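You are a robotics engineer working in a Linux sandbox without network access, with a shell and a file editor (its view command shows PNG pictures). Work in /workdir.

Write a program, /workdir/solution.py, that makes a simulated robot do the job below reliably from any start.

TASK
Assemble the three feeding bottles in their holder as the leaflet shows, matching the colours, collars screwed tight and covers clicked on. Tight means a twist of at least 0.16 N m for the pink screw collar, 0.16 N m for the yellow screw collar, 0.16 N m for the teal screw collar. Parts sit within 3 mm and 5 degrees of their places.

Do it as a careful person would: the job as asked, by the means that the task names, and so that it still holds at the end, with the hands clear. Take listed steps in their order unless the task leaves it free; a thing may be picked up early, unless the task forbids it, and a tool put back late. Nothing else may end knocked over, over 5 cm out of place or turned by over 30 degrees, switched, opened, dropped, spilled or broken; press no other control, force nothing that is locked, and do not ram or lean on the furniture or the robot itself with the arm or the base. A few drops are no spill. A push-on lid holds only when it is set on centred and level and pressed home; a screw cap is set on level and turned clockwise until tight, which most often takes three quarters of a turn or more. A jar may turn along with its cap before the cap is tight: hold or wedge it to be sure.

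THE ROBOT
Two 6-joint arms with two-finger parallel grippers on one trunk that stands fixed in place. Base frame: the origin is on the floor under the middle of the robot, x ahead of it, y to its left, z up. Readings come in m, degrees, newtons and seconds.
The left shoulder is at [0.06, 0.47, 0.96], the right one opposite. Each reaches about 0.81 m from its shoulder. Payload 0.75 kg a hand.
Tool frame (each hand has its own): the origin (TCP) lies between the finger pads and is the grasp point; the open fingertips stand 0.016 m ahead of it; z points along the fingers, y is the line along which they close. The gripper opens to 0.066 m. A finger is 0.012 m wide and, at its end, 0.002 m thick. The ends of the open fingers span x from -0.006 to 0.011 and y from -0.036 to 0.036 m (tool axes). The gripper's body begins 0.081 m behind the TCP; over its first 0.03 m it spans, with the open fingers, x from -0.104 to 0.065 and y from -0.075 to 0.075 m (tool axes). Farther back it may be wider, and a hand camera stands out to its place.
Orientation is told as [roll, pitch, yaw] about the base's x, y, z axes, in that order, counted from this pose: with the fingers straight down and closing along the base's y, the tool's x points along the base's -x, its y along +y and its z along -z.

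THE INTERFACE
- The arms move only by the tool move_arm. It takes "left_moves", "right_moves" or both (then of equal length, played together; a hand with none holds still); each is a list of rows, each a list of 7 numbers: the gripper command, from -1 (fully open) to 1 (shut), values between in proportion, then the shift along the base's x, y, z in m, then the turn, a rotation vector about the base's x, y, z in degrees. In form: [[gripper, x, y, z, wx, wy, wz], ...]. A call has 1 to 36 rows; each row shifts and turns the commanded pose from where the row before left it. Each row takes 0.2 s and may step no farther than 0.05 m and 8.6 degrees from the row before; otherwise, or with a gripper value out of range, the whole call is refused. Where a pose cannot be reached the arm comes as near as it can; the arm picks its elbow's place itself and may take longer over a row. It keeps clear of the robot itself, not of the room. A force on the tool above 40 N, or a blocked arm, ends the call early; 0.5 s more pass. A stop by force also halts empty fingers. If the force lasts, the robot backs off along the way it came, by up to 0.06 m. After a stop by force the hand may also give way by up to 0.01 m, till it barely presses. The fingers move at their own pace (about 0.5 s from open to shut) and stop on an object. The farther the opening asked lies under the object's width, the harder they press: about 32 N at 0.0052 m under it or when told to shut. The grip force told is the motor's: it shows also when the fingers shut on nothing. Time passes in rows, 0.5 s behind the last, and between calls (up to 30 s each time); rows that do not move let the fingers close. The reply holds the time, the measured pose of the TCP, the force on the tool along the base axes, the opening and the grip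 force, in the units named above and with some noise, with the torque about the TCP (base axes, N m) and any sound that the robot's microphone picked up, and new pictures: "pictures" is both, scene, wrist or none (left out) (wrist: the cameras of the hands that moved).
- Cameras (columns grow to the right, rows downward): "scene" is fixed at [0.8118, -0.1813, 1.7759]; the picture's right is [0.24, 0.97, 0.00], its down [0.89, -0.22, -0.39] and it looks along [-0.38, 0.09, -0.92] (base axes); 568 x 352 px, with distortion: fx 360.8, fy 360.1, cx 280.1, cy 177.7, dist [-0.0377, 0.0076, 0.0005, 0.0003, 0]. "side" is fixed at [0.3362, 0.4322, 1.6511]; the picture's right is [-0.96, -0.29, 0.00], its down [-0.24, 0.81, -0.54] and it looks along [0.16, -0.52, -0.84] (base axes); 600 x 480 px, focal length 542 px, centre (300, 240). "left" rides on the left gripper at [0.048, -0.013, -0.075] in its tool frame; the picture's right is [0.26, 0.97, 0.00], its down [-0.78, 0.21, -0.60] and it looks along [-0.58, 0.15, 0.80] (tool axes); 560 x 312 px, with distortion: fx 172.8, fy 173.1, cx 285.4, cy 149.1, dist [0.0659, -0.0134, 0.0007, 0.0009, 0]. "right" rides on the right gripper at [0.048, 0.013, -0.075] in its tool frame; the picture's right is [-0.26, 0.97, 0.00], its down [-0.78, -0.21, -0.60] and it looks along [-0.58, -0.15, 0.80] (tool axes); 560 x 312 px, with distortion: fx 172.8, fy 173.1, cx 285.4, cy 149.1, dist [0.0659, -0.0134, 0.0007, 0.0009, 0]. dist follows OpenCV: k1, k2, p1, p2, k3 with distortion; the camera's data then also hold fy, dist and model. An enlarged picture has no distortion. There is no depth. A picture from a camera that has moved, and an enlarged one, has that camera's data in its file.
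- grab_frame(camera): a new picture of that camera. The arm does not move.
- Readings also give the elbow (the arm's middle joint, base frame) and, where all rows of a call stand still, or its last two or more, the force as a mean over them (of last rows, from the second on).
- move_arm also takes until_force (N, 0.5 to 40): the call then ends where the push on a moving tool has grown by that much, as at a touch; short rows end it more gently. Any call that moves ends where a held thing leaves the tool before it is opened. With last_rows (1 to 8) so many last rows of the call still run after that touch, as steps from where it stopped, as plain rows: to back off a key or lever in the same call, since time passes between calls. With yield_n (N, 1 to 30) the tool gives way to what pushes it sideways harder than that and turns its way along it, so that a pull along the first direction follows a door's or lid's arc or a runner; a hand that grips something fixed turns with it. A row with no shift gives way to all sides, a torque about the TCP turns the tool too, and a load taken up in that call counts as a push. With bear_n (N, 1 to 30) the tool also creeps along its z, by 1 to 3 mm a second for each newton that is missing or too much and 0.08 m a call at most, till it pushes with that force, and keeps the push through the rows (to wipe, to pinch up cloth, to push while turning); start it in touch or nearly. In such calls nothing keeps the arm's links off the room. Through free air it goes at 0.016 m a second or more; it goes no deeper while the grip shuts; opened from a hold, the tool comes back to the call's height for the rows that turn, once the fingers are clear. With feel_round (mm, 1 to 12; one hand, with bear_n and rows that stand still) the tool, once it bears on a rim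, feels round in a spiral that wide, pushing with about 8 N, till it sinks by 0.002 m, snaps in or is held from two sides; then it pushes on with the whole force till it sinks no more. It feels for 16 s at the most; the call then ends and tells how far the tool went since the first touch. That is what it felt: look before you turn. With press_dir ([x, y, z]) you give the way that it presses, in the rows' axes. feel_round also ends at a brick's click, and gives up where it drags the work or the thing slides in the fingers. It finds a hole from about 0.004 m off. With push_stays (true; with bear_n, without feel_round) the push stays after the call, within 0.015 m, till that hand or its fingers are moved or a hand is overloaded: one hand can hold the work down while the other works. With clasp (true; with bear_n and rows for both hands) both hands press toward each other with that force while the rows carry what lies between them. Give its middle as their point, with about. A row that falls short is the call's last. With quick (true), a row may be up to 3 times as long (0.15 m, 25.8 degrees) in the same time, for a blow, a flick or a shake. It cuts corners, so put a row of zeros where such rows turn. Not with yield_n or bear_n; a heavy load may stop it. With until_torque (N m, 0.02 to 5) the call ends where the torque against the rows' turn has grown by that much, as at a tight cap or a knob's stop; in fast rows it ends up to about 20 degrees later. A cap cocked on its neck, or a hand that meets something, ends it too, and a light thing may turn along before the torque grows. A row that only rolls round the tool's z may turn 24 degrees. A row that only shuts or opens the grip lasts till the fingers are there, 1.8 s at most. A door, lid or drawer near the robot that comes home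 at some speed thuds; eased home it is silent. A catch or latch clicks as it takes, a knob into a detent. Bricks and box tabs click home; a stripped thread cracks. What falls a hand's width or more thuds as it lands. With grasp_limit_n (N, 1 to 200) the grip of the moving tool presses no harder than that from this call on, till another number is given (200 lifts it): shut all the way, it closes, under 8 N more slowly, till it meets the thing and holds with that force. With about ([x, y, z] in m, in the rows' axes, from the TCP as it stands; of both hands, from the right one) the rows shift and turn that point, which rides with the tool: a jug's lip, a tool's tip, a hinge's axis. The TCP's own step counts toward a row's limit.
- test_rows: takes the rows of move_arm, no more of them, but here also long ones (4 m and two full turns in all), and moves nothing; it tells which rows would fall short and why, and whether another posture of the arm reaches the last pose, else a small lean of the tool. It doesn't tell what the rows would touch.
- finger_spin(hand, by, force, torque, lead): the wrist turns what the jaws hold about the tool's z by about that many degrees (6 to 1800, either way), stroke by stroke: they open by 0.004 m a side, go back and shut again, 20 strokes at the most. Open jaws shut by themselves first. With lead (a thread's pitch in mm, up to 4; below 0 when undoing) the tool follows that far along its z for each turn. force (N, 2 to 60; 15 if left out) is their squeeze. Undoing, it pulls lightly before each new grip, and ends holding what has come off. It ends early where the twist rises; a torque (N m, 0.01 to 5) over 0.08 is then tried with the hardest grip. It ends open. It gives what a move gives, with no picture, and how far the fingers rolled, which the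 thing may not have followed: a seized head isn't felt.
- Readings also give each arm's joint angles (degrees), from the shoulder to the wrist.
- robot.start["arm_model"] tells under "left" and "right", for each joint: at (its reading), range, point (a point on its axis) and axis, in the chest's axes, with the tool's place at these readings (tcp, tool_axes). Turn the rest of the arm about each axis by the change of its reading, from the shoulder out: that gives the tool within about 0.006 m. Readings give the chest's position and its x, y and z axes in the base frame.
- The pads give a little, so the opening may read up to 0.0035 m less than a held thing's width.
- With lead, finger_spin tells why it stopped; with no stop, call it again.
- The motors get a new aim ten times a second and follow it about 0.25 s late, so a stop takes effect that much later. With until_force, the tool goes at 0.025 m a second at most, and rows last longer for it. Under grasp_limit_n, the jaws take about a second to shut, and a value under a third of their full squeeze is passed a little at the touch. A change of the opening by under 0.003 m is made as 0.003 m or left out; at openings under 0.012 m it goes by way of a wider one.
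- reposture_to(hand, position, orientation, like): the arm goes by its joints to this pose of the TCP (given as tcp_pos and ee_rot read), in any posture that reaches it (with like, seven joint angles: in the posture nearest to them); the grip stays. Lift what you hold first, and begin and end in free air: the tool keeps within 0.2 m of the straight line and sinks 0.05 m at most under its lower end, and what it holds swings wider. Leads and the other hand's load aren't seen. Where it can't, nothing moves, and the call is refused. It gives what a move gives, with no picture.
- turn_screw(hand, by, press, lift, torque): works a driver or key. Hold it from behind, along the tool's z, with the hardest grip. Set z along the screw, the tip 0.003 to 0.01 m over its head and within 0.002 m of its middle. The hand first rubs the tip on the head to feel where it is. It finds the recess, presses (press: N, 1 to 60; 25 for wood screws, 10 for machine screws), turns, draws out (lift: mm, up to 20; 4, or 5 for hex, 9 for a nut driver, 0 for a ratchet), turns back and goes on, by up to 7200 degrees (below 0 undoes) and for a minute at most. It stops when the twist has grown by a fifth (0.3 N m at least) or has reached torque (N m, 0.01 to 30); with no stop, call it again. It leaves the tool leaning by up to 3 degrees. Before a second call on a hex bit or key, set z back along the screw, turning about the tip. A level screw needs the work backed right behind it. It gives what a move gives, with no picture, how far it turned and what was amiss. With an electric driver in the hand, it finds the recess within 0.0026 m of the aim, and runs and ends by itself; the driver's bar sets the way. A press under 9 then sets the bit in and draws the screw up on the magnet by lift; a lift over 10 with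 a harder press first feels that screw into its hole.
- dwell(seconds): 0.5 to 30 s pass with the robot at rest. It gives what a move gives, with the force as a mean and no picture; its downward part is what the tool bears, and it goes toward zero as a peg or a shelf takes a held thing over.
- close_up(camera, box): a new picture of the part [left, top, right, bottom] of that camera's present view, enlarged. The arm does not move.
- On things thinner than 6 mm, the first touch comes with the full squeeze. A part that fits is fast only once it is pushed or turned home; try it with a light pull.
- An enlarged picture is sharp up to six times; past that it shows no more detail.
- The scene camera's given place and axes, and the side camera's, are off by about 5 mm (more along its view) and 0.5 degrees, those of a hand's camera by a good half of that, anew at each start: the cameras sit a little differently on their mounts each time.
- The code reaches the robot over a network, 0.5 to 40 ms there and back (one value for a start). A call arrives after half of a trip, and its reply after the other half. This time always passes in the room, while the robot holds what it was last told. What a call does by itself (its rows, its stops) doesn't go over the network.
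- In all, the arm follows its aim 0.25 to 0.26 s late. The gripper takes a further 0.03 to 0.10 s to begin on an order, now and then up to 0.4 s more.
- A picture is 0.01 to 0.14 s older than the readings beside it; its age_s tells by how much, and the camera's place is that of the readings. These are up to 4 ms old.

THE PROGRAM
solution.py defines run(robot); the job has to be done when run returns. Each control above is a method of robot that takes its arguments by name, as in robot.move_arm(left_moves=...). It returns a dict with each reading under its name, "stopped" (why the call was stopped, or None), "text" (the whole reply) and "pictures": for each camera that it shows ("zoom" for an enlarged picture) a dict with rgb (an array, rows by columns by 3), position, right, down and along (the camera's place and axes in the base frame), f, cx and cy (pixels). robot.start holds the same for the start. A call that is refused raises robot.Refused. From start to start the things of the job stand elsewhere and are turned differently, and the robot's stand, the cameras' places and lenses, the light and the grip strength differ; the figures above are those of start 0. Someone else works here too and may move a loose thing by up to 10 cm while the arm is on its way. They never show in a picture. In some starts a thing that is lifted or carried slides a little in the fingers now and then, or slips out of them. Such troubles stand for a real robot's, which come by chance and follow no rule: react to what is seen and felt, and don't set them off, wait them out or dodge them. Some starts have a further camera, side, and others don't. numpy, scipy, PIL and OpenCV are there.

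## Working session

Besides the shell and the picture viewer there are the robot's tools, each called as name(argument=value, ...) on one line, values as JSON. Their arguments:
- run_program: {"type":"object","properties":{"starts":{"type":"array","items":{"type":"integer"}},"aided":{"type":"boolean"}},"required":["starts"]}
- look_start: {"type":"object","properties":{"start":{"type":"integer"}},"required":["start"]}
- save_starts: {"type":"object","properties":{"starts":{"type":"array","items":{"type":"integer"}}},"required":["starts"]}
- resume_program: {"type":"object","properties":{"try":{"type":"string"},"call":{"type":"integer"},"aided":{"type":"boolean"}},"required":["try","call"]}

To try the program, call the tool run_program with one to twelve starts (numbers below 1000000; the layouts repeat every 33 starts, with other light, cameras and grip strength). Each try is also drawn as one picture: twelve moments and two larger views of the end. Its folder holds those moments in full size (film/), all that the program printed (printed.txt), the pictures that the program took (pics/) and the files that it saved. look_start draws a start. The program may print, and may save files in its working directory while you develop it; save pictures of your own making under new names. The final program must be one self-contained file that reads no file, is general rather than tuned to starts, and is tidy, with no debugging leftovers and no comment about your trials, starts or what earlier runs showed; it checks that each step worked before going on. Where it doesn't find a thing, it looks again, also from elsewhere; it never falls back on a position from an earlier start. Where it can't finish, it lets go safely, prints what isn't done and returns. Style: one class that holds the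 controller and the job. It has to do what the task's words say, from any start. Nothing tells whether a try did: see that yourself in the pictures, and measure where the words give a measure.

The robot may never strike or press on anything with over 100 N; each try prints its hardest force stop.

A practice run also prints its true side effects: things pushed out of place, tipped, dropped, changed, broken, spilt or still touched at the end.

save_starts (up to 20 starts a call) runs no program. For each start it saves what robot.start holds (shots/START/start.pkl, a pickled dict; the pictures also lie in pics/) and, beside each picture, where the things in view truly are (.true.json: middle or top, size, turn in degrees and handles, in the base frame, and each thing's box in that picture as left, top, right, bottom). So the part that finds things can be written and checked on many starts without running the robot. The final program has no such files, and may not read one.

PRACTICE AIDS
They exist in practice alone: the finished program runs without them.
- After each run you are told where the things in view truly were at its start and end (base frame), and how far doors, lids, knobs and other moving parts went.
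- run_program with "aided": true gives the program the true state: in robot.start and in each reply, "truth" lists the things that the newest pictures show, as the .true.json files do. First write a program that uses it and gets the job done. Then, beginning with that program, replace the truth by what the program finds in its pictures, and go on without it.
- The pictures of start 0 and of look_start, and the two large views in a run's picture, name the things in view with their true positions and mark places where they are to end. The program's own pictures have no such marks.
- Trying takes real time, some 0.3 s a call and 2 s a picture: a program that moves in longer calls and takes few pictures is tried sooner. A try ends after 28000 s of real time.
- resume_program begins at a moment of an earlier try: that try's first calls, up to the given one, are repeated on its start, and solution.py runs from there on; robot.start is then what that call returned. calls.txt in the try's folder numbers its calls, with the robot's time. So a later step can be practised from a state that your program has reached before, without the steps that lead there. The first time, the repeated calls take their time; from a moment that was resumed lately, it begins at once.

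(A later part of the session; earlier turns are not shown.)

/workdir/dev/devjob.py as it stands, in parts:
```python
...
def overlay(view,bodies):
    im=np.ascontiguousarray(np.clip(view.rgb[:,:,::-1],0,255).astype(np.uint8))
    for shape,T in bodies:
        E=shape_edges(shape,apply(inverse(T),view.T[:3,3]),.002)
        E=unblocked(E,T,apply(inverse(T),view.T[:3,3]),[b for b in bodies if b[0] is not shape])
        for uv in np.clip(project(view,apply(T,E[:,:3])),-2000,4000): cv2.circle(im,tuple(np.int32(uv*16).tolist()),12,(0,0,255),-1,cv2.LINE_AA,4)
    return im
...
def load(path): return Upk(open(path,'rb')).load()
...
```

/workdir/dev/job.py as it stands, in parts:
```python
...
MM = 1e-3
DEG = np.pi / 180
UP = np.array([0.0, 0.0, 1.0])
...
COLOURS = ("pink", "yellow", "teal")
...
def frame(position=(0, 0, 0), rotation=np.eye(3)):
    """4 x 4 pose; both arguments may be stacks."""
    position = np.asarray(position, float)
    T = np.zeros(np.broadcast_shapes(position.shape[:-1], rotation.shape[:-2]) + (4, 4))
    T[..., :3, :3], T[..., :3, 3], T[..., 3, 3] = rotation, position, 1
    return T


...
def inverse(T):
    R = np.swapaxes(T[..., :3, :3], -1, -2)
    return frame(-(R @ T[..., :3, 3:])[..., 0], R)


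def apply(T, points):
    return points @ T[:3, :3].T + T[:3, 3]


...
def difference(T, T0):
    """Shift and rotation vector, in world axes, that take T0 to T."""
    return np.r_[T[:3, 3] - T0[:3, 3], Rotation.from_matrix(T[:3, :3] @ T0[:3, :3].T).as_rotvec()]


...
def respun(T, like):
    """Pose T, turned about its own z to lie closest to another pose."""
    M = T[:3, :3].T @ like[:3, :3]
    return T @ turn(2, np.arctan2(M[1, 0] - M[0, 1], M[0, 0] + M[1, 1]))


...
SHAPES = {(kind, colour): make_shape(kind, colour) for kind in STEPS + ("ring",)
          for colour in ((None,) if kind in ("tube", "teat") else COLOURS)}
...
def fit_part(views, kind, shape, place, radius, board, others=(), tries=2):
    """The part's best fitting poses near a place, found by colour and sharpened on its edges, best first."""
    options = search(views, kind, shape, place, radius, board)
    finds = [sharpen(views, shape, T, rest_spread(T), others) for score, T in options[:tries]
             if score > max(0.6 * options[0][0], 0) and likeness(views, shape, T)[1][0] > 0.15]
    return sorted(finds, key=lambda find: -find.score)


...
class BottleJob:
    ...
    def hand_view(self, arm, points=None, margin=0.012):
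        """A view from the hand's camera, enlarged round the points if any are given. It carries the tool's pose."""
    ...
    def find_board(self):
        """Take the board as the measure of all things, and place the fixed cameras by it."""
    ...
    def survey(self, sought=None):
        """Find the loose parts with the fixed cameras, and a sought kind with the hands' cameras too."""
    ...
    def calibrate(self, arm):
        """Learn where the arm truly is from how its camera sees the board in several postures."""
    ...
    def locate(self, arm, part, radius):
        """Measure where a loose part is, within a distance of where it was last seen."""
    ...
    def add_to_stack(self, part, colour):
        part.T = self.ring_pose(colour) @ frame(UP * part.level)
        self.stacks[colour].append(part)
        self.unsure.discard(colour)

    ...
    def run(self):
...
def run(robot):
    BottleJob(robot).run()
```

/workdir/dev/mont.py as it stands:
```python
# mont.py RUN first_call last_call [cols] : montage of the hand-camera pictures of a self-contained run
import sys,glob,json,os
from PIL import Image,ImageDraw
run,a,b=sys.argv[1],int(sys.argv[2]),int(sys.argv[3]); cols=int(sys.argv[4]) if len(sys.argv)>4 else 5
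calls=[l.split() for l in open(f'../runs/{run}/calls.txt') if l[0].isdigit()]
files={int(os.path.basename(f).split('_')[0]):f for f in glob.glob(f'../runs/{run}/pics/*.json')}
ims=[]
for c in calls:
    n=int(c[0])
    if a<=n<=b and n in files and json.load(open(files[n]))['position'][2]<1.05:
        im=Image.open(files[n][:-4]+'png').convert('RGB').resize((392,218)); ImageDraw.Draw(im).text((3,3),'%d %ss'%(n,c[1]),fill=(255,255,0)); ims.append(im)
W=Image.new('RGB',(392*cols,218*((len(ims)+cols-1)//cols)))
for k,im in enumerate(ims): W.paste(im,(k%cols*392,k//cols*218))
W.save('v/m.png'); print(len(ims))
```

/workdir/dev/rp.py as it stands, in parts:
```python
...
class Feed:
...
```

View /workdir/dev/v/m.png

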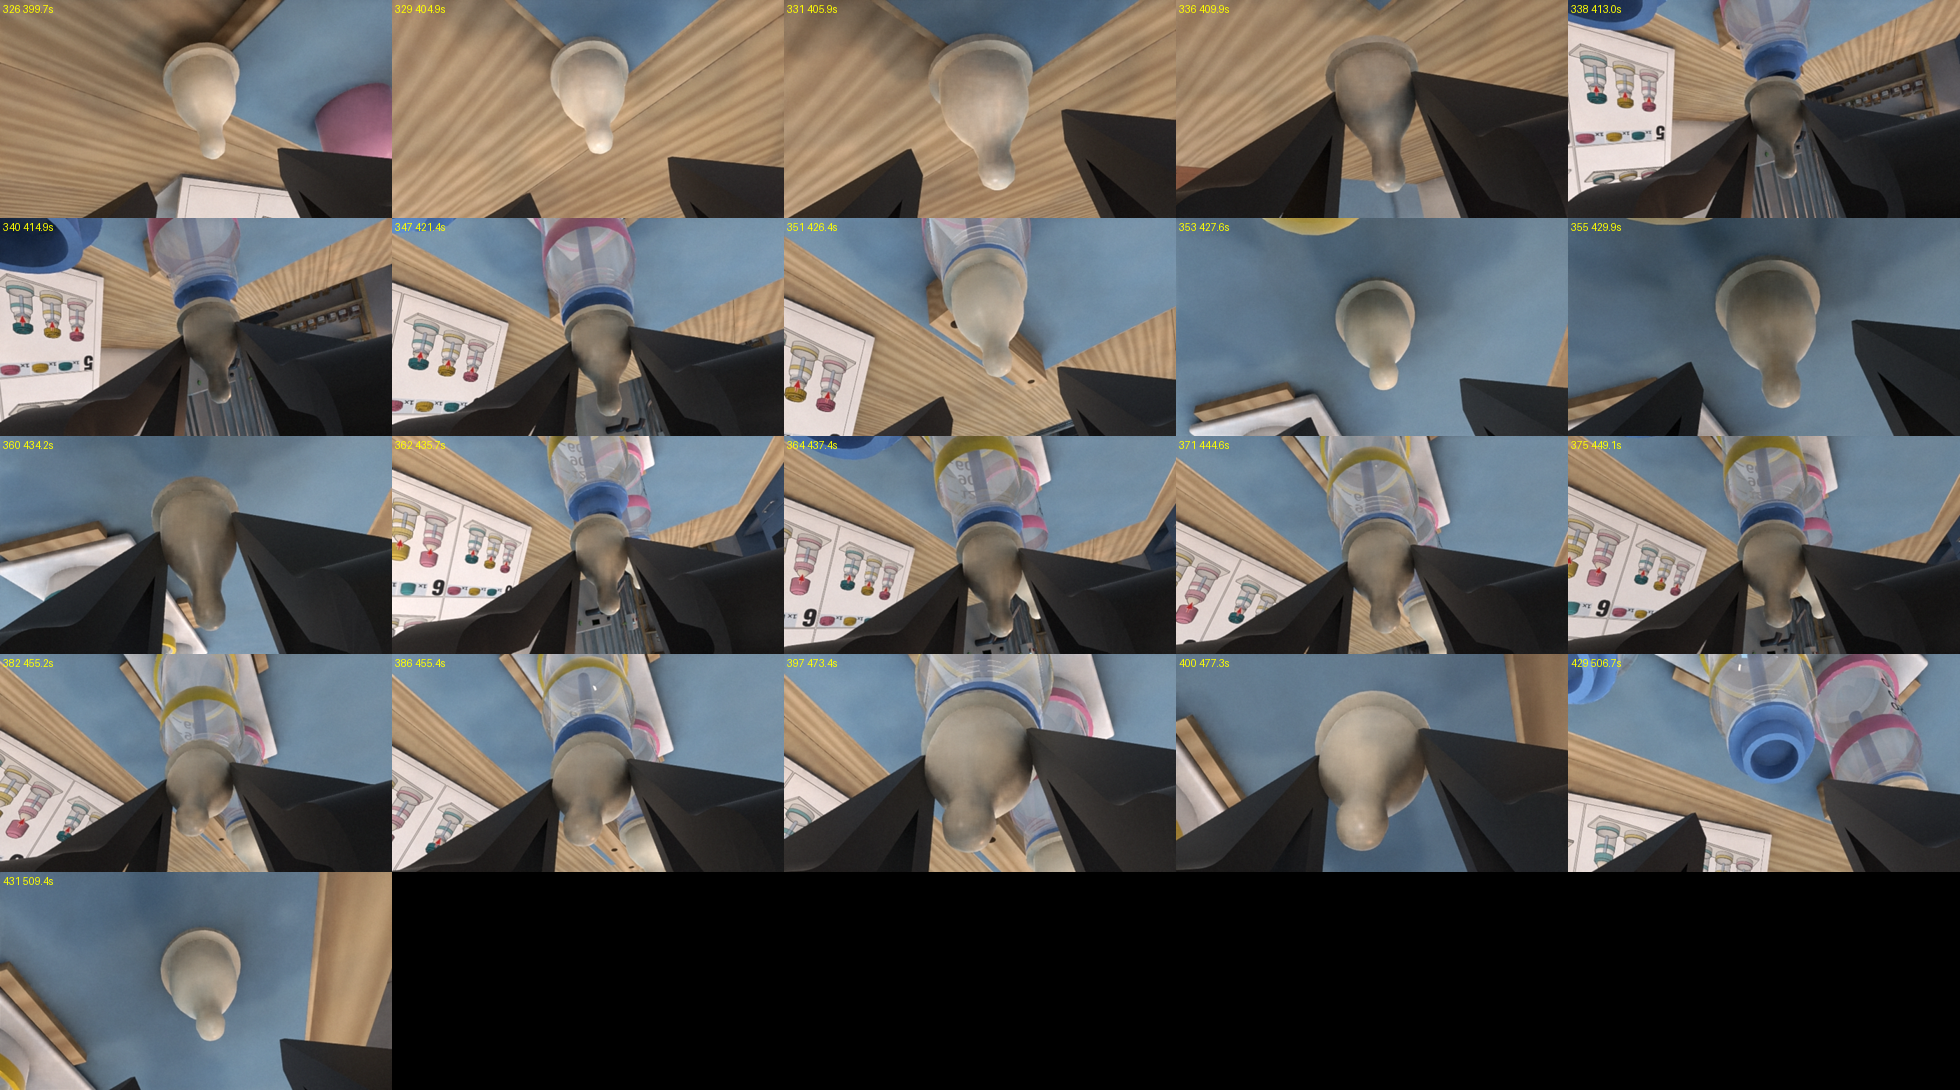

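```bash
cd /workdir/dev; python mont.py 031_start998 430 580
```

```text
18
```

View /workdir/dev/v/m.png

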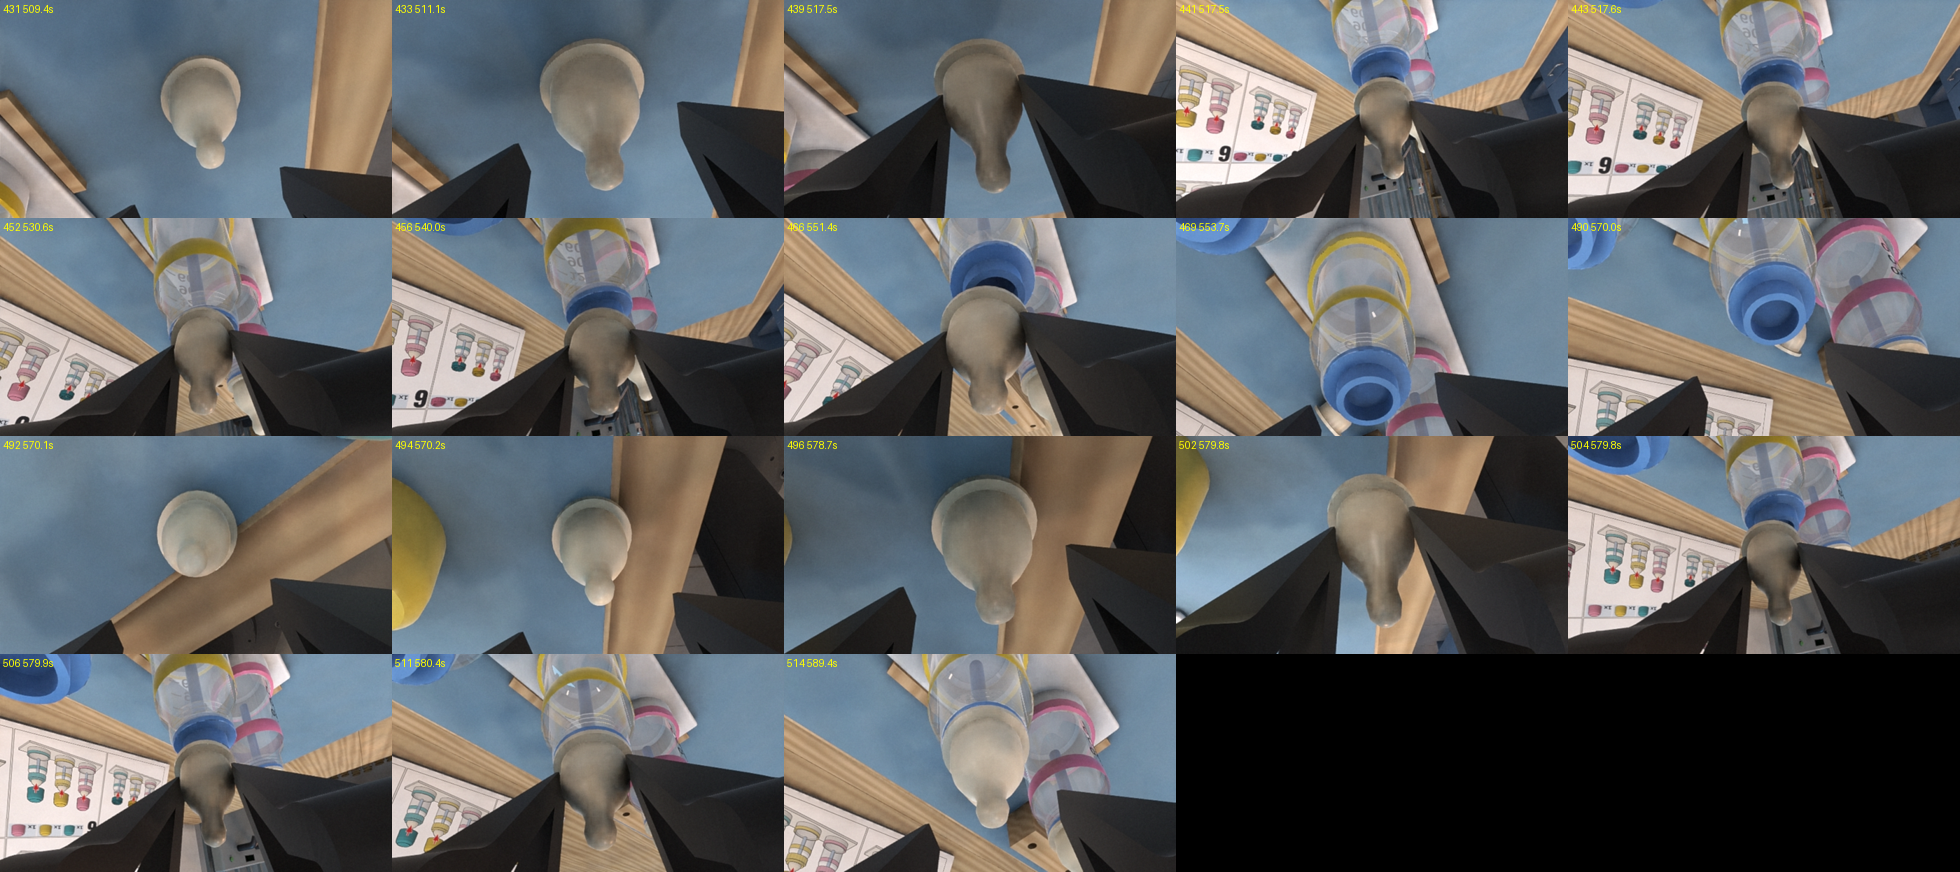

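```bash
cd /workdir/dev; cat > z5.py <<'E'
import glob,re,sys,numpy as np
kind=sys.argv[1]
for f in sorted(glob.glob('../runs/02[68]_start*/log.txt')+glob.glob('../runs/030_start*/log.txt')):
    L=[l[11:].strip() for l in open(f)]; o=[]; cur=None; last=None
    for l in L:
        if l.startswith('plan '): arm=l.split()[1][0]
        if l.startswith('inspect'): last=l.split()[1]; ins=l
        if l.startswith('seat cost') and last==kind:
            cur=[arm+' '+'>'.join('%.0f'%float(x) for x in re.findall(r'[\d.]+',l.split('[')[1])),[]]; o.append(cur)
        if cur and l.startswith('stack') and len(cur)==2: cur.append(l.split()[1][0])
        if cur and l.startswith('down'):
            v=[float(x) for x in l.split('[')[1].split(']')[0].split()]; cur[1].append('%.0f/%.0f'%(v[2],np.hypot(v[0],v[1])))
        if cur and (l.startswith('=====') or l.startswith('MISHAP')):
            if l[0]=='M': cur[1].append('X')
            cur=None
    print(f[8:20],' | '.join('%s %s: %s'%(c[0],c[2] if len(c)>2 else '',' '.join(c[1])) for c in o))
E
python z5.py teat; echo; python z5.py cover | tail -14
```

```text
026_start137 
026_start139 r 78>60 p: 10/2 1/2 | r 58>40 y: 7/2 X | r 60>42 y: 3/2 | r 43>25 t: 2/0
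026_start140 r 53>35 p: 6/3 -2/1 | r 44>26 y: 2/2 | r 39>21 t: 6/0 0/1
026_start141 r 54>36 p: 6/5 3/2 | r 44>26 y: 7/2 -1/1 | r 44>26 t: 0/1
026_start142 l 44>26 p: 2/1 | r 44>26 y: 2/1 | r 38>20 t: 2/2
026_start143 r 63>45 p: 8/3 X | l 44>26 p: 2/1 | r 50>32 y: 1/0 | r 38>20 t: 9/3 7/2 0/2
026_start144 l 44>26 p: 1/2 | r 38>20 y: 6/4 -1/2 | r 58>76 t: 5/2 5/4 3/2
026_start145 l 54>36 p: 0/2 | r 57>75 y: 8/1 1/0 | r 57>75 t: -0/0
026_start146 r 54>36 p: 4/5 2/3 | r 39>21 y: 1/1 | r 39>21 t: -0/2
026_start147 l 44>26 p: 1/2 | r 41>23 y: -0/2 | r 39>21 t: 5/3 -0/1
028_start148 r 57>39 p: -0/3 | r 44>26 y: -1/0 | r 39>21 t: 0/1
028_start158 l 39>21 p: 6/2 2/0 | r 58>40 y: 2/2 | r 44>26 t: 9/1 1/1
028_start161 r 53>35 p: 1/1 | r 39>21 y: 1/0 | r 39>21 t: 6/4 -3/1
028_start162 l 12>30 p: 2/0 | r 49>31 y: 0/1 | r 44>26 t: 4/3 1/0
028_start163 r 43>25 p: -1/0 | r 38>20 y: 6/2 | r 57>75 t: 4/2
028_start164 l 44>26 p: 1/1 | r 48>30 y: 2/1 | r 57>75 t: 3/2
028_start170 l 49>31 p: 1/0 | r 39>21 y: 3/1 | r 39>21 t: 2/1
028_start172 r 78>60 p: 8/4 7/6 13/1 8/2 X | l 64>46 p: 2/0 | r 60>42 y: 1/0 | r 44>26 t: 1/2
028_start183 r 88>70 p: 14/14 13/1 13/10 12/1 X | l 58>40 p: 6/3 2/2 X | r 58>40 y: 2/0 | r 44>26 t: 1/1
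028_start188 r 54>36 p: 1/0 | r 39>21 y: 2/2 | r 39>21 t: 3/2
030_start169 r 53>35 p: 10/1 7/2 X
030_start202 r 55>37 p: 8/3 1/0 | r 29>47 y: 
030_start235 r 54>36 p: 6/4 -1/1

026_start147 l 35>26 p: 0/1 | r 34>25 y: 0/1 | r 30>21 t: -0/1
028_start148 r 48>38 p: 0/1 | r 35>26 y: -0/1 | r 34>25 t: -1/1
028_start158 l 39>30 p: 1/0 | r 47>38 y: 0/1 | r 39>30 t: -0/2
028_start161 r 44>35 p: 5/6 X | r 51>60 p: 3/2 | r 40>31 y: 0/1 | r 34>25 t: -0/1
028_start162 r 56>47 p: 1/2 | r 41>32 y: 4/0 | r 40>31 t: 2/1
028_start163 r 40>31 p: 3/1 | r 29>20 y: 1/1 | r 36>27 t: 2/1
028_start164 l 35>26 p: -0/2 | r 44>35 y: 0/0 | r 35>26 t: 0/0
028_start170 r 34>24 p: 0/1 | r 44>53 y: 2/1 | r 34>25 t: 4/1
028_start172 r 46>37 y: -0/1 | r 35>26 t: -0/1 | l 50>41 p: 1/1
028_start183 r 63>54 p: 2/1 | r 46>37 y: 1/1 | r 40>31 t: 3/0
028_start188 r 47>38 p: -0/1 | r 34>25 t: 2/0 | r 35>26 y: -0/0
030_start169 
030_start202 
030_start235 
```

```bash
cd /workdir/dev; python mont.py 031_start996 130 620; cp v/m.png v/m2.png
```

```text
27
```

View /workdir/dev/v/m2.png

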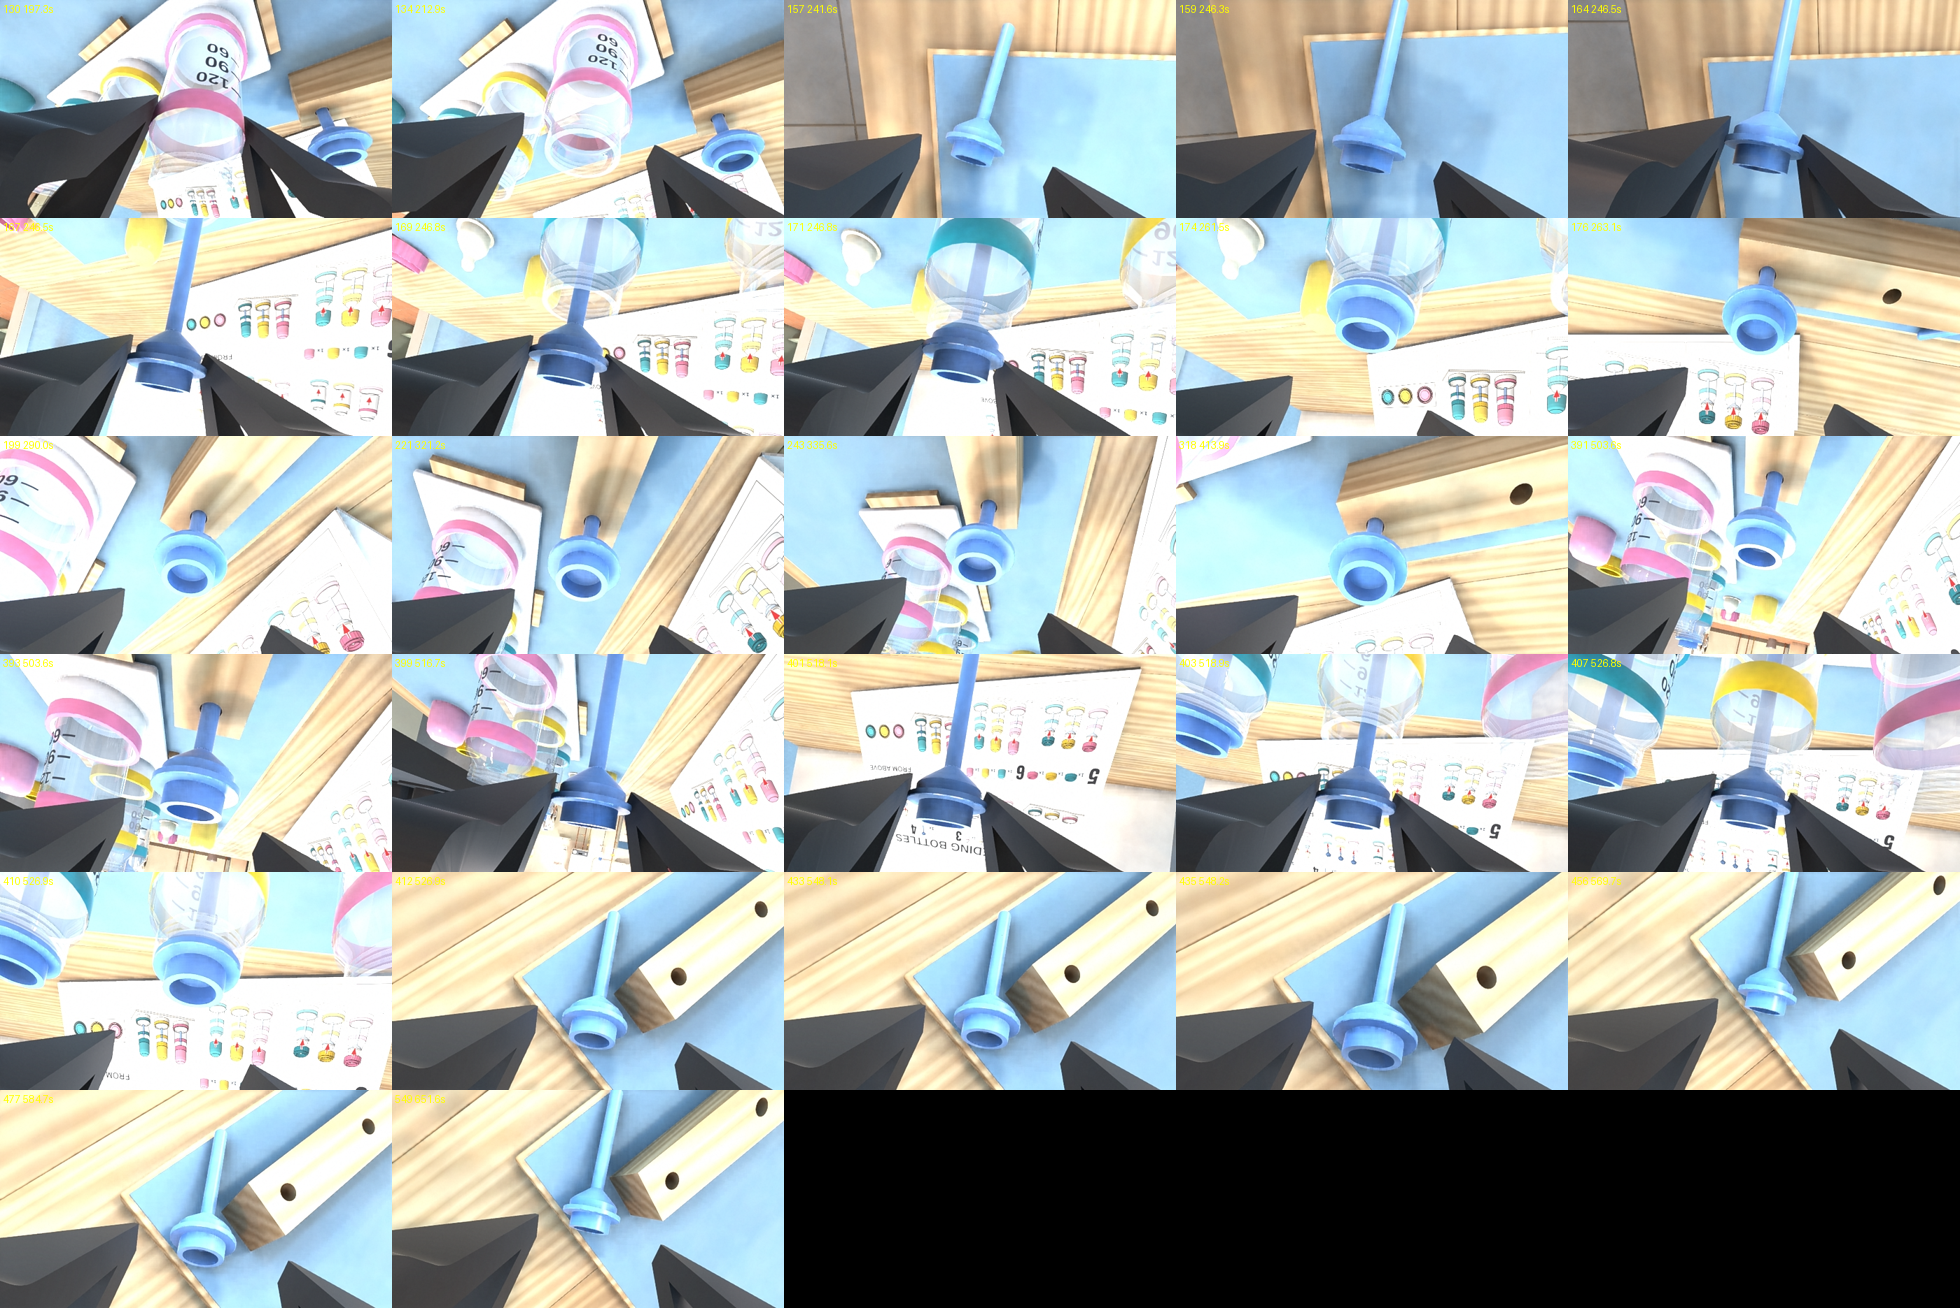

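save_starts(starts=[996,998,1003])

```text
shots/996: start.pkl, pics/000_scene.true.json, pics/000_right.true.json, pics/000_left.true.json, pics/000_side.true.json
shots/998: start.pkl, pics/000_scene.true.json, pics/000_right.true.json, pics/000_left.true.json, pics/000_side.true.json
shots/1003: start.pkl, pics/000_scene.true.json, pics/000_right.true.json, pics/000_left.true.json, pics/000_side.true.json
```

```bash
cd /workdir/dev; cat > rq.py <<'E'
# offline replay helpers for a self-contained run: calibrated job + views by picture number
from rp import *
class Replay(BottleJob):
    def travel(s,arm,goal): pass
    def park(s,arm): pass
    def note(s,*w):
        if s.loud and w[0] in ('locate','inspect','stack','seated'):
            view,bodies,prior=w[2:5]; shape,T=bodies[0]; a=frame(shape.anchor if w[0]!='stack' else UP*.1)
            print('  ',w[0],w[1],(difference(respun(T,prior)@a,prior@a)/np.repeat([MM,DEG],3)).round(1),*['%.2f'%x for x in w[5:]])
            s.shots.append(overlay(view,bodies))
def replay(run):
    n=int(run.split('start')[1]); feed=Feed(run); feed.start=pickle.load(open(f'../shots/{n}/start.pkl','rb')); feed.Refused=KeyError; feed.n=1
    j=Replay(feed); j.loud=False; j.shots=[]; j.find_board()
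    for arm in j.arms: j.calibrate(arm)
    j.loud=True; return j
def sheet(j,cols=4,name='v/m.png'):
    ims=[cv2.resize(i,(490,273)) for i in j.shots]; ims+=[ims[0]*0]*(-len(ims)%cols)
    cv2.imwrite(name,np.vstack([np.hstack(ims[k:k+cols]) for k in range(0,len(ims),cols)]))
E
echo ok
```

```text
ok
```

```bash
cd /workdir/dev; cat > z6.py <<'E'
from rq import *
j=replay('031_start996'); print(j.robot.n,j.board[:3,3],[ (a.gain.round(2),len(a.sightings)) for a in j.arms],[c.gain.round(2) for c in j.fixed_cameras]); arm=j.arms[0]
pickle.dump([(a.errors,a.gain) for a in j.arms],open('v/e996.pkl','wb'))
sh=SHAPES['tube',None]
def at(n,T):
    j.robot.n=n; p=Record(kind='tube',colour=None,shape=sh,T=T); j.loose=[p]; print(n)
    try: j.locate(arm,p,.012)
    except RuntimeError as e: print('   FAIL')
    return p.T
T=j.board@frame([.1,.15,0])
for n in (176,199,221,243,318,341,363): at(n,T)
j.robot.n=414; 
T=max((f for f in fit_part([j.hand_view(arm) ],'tube',sh,np.array([.563,.264,.77]),.04,j.board)),key=lambda f:f.support,default=None)
print(T and (T.support,T.share))
import json
tr=[t for t in json.load(open('../shots/996/pics/000_scene.true.json'))['things'] if 'tube' in t['name']] if 0 else None
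sheet(j)
v=pic('031_start996',199)['rgb']; print((v>=250).mean((0,1)))
E
python z6.py; head -c 600 ../shots/996/pics/000_scene.true.json
```

```text
43 [ 0.439 -0.061  0.746] [(array([0.56, 0.61, 0.64]), 6), (array([0.89, 0.99, 1.08]), 7)] [array([0.93, 1.02, 1.08]), array([0.94, 1.03, 1.07])]
176
   locate tube [-2.1 -1.   1.  -0.  -0.1 -0. ] 0.39 0.80
199
   locate tube [-1.6 -0.2  0.8 -0.1  0.  -0. ] 0.02 0.69
221
   locate tube [-0.9 -0.2  0.9 -0.3 -0.   0. ] 0.19 0.80
243
   locate tube [-0.4 -1.  -1.6 -0.4 -0.7  0. ] 0.15 0.43
   FAIL
318
   locate tube [-2.2 -0.2  1.3  0.  -0.1  0. ] 0.12 0.77
341
   locate tube [0. 0. 0. 0. 0. 0.] 0.00 0.00
   FAIL
363
{"time_s": 0.0, "things": [{"name": "pink feeding bottle", "centre": [0.395, 0.294, 0.805], "size": [0.05, 0.05, 0.106], "yaw": 169.0, "tilt": 0, "foot_top_z": [0.752, 0.858], "box": [370, 106, 395, 134]}, {"name": "blue vent tube", "centre": [0.563, 0.264, 0.764], "size": [0.037, 0.037, 0.087], "yaw": -145.0, "tilt": 79, "foot_top_z": [0.733, 0.795], "box": [406, 154, 419, 184]}, {"name": "silicone teat", "centre": [0.489, -0.282, 0.773], "size": [0.037, 0.037, 0.043], "yaw": -37.0, "tilt": 0, "foot_top_z": [0.752, 0.795], "box": [251, 261, 263, 276]}, {"name": "yellow feeding bottle", "centrTraceback (most recent call last):
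  File "/workdir/dev/z6.py", line 11, in <module>
    for n in (176,199,221,243,318,341,363): at(n,T)
                                            ~~^^^^^
  File "/workdir/dev/z6.py", line 7, in at
    try: j.locate(arm,p,.012)
         ~~~~~~~~^^^^^^^^^^^^
  File "/workdir/dev/job.py", line 1675, in locate
    finds = [sharpen([view], part.shape, part.T, rest_spread(part.T), others, 6 if radius else 2.5)]
             ~~~~~~~^^^^^^^^^^^^^^^^^^^^^^^^^^^^^^^^^^^^^^^^^^^^^^^^^^^^^^^^^^^^^^^^^^^^^^^^^^^^^^^
  File "/workdir/dev/job.py", line 708, in sharpen
    (area,), (share,) = likeness(views, shape, fit.T)
                        ~~~~~~~~^^^^^^^^^^^^^^^^^^^^^
  File "/workdir/dev/job.py", line 609, in likeness
    flat, paints, weights = stencil(shape, 6 * int(round(np.arcsin(np.clip(sight @ axis, -1, 1)) / (6 * DEG))))
                                                   ~~~~~^^^^^^^^^^^^^^^^^^^^^^^^^^^^^^^^^^^^^^^^^^^^^^^^^^^^^
ValueError: cannot convert float NaN to integer
```

View /workdir/dev/v/m.png

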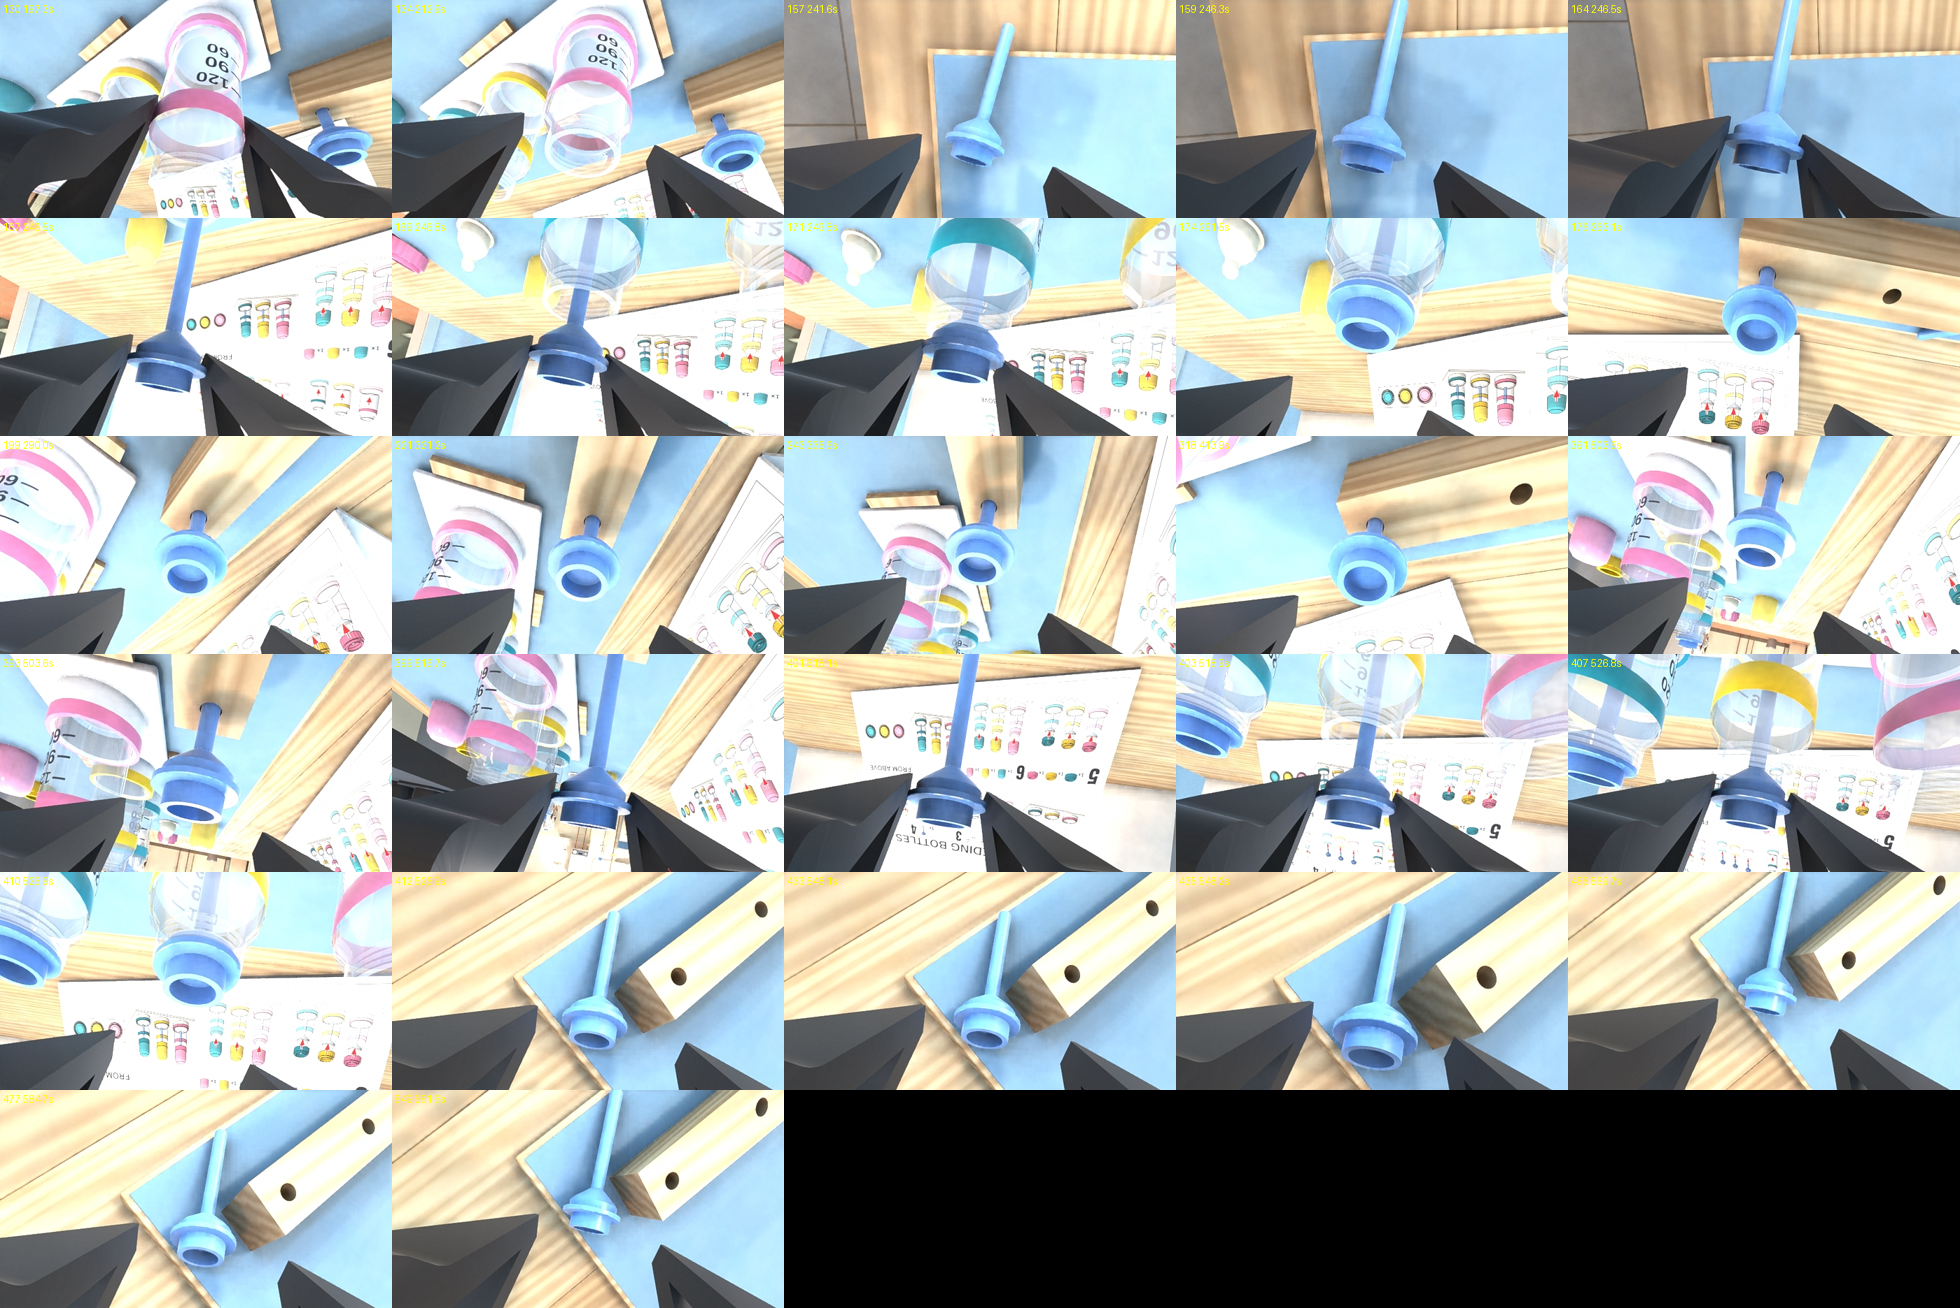

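```bash
cd /workdir/dev; cat >> rq.py <<'E'
def listing(run,a=0,b=9999):
    o=[]
    for f in glob.glob(f'../runs/{run}/pics/*.json'):
        n=int(os.path.basename(f).split('_')[0]); z=json.load(open(f))['position'][2]
        if a<=n<=b: o.append((n,os.path.basename(f)[:-5].split('_')[1],z))
    return sorted(o)
def hand_numbers(run,a=0,b=9999): return [n for n,k,z in listing(run,a,b) if z<1.05]
def survey_numbers(run,a=0,b=9999): return [n for n,k,z in listing(run,a,b) if k in('scene','side') and n>4]
E
cat > z6.py <<'E'
from rq import *
run='031_start996'; H=hand_numbers(run,130,700); S=survey_numbers(run,100,700); print(H,S)
j=replay(run); arm=j.arms[0]
for c in COLOURS: j.add_to_stack(Record(kind='bottle',colour=c,shape=SHAPES['bottle',c],level=0,fast=True),c)
j.robot.n=S[0]; j.survey()
tubes=[p for p in j.loose if p.kind=='tube']
for p in tubes: print((apply(inverse(j.board)@p.T,np.outer([0,.087],UP))*1e3).round().ravel(),p.quality)
def at(n,p):
    j.robot.n=n; T=p.T; print(n,end='')
    try: j.locate(arm,p,.012)
    except RuntimeError as e: print('   FAIL')
    p.T=T
up=max(tubes,key=lambda p:p.T[2,2]); far=max(tubes,key=lambda p:p.T[0,3]-p.T[2,2])
for n in H[9:16]: at(n,up)
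for n in H[21:27]: at(n,far)
sheet(j)
E
python z6.py
```

```text
[130, 134, 157, 159, 164, 167, 169, 171, 174, 176, 199, 221, 243, 318, 391, 393, 399, 401, 403, 407, 410, 412, 433, 435, 456, 477, 549, 622, 624, 629, 632, 641, 643, 645, 650, 653, 655, 657, 660, 682, 684, 689, 692, 694] [141, 183, 205, 227, 250, 324, 418, 441, 462, 483, 556, 667]
[-108.  363.   -0. -136.  283.   20.] 0.7847873325829274
[101. 152.  -1. 101. 152.  86.] 0.46432713674569975
[155. 275.   5. 103. 343.  20.] 0.32615144004101504
176   locate tube [ 17.1  -3.  -20.4  13.9 -39.8   0. ] 0.55 0.48
   FAIL
199   locate tube [  7.2 -19.3 -19.1 -43.3 -10.6  -0.3] 0.19 0.34
   FAIL
221   locate tube [-1.5 -1.1 -0.2 -0.8  0.6 -0. ] 0.12 0.45
   FAIL
243   locate tube [-0.2 -1.7  0.1 -0.5  0.7 -0. ] 0.12 0.42
   FAIL
318   locate tube [ 18.  -11.5 -19.4   3.7 -45.6  -0. ] 0.40 0.46
   FAIL
391   locate tube [-1.2 -2.6  1.4 -0.4  0.5 -0. ] 0.23 0.85
393   locate tube [-0.9 -2.5  1.  -0.4  0.5 -0. ] 0.47 0.84
412   locate tube [-0.9 -3.3 -1.  -3.  -2.6  1.5] -0.14 0.70
   FAIL
433   locate tube [-0.9 -3.8 -0.9 -2.7 -2.4  1.6] -0.07 0.68
   FAIL
435   locate tube [-1.  -3.2 -0.3 -2.6 -2.3  1.7] -0.11 0.70
   FAIL
456   locate tube [-0.9 -2.5  1.1 -3.3 -3.   2.3] -0.25 0.74
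   FAIL
477   locate tube [-1.1 -3.3 -0.7 -2.9 -2.6  1.6] -0.14 0.68
   FAIL
549   locate tube [-0.8 -2.5  1.4 -3.3 -3.   2.4] -0.25 0.77
   FAIL
```

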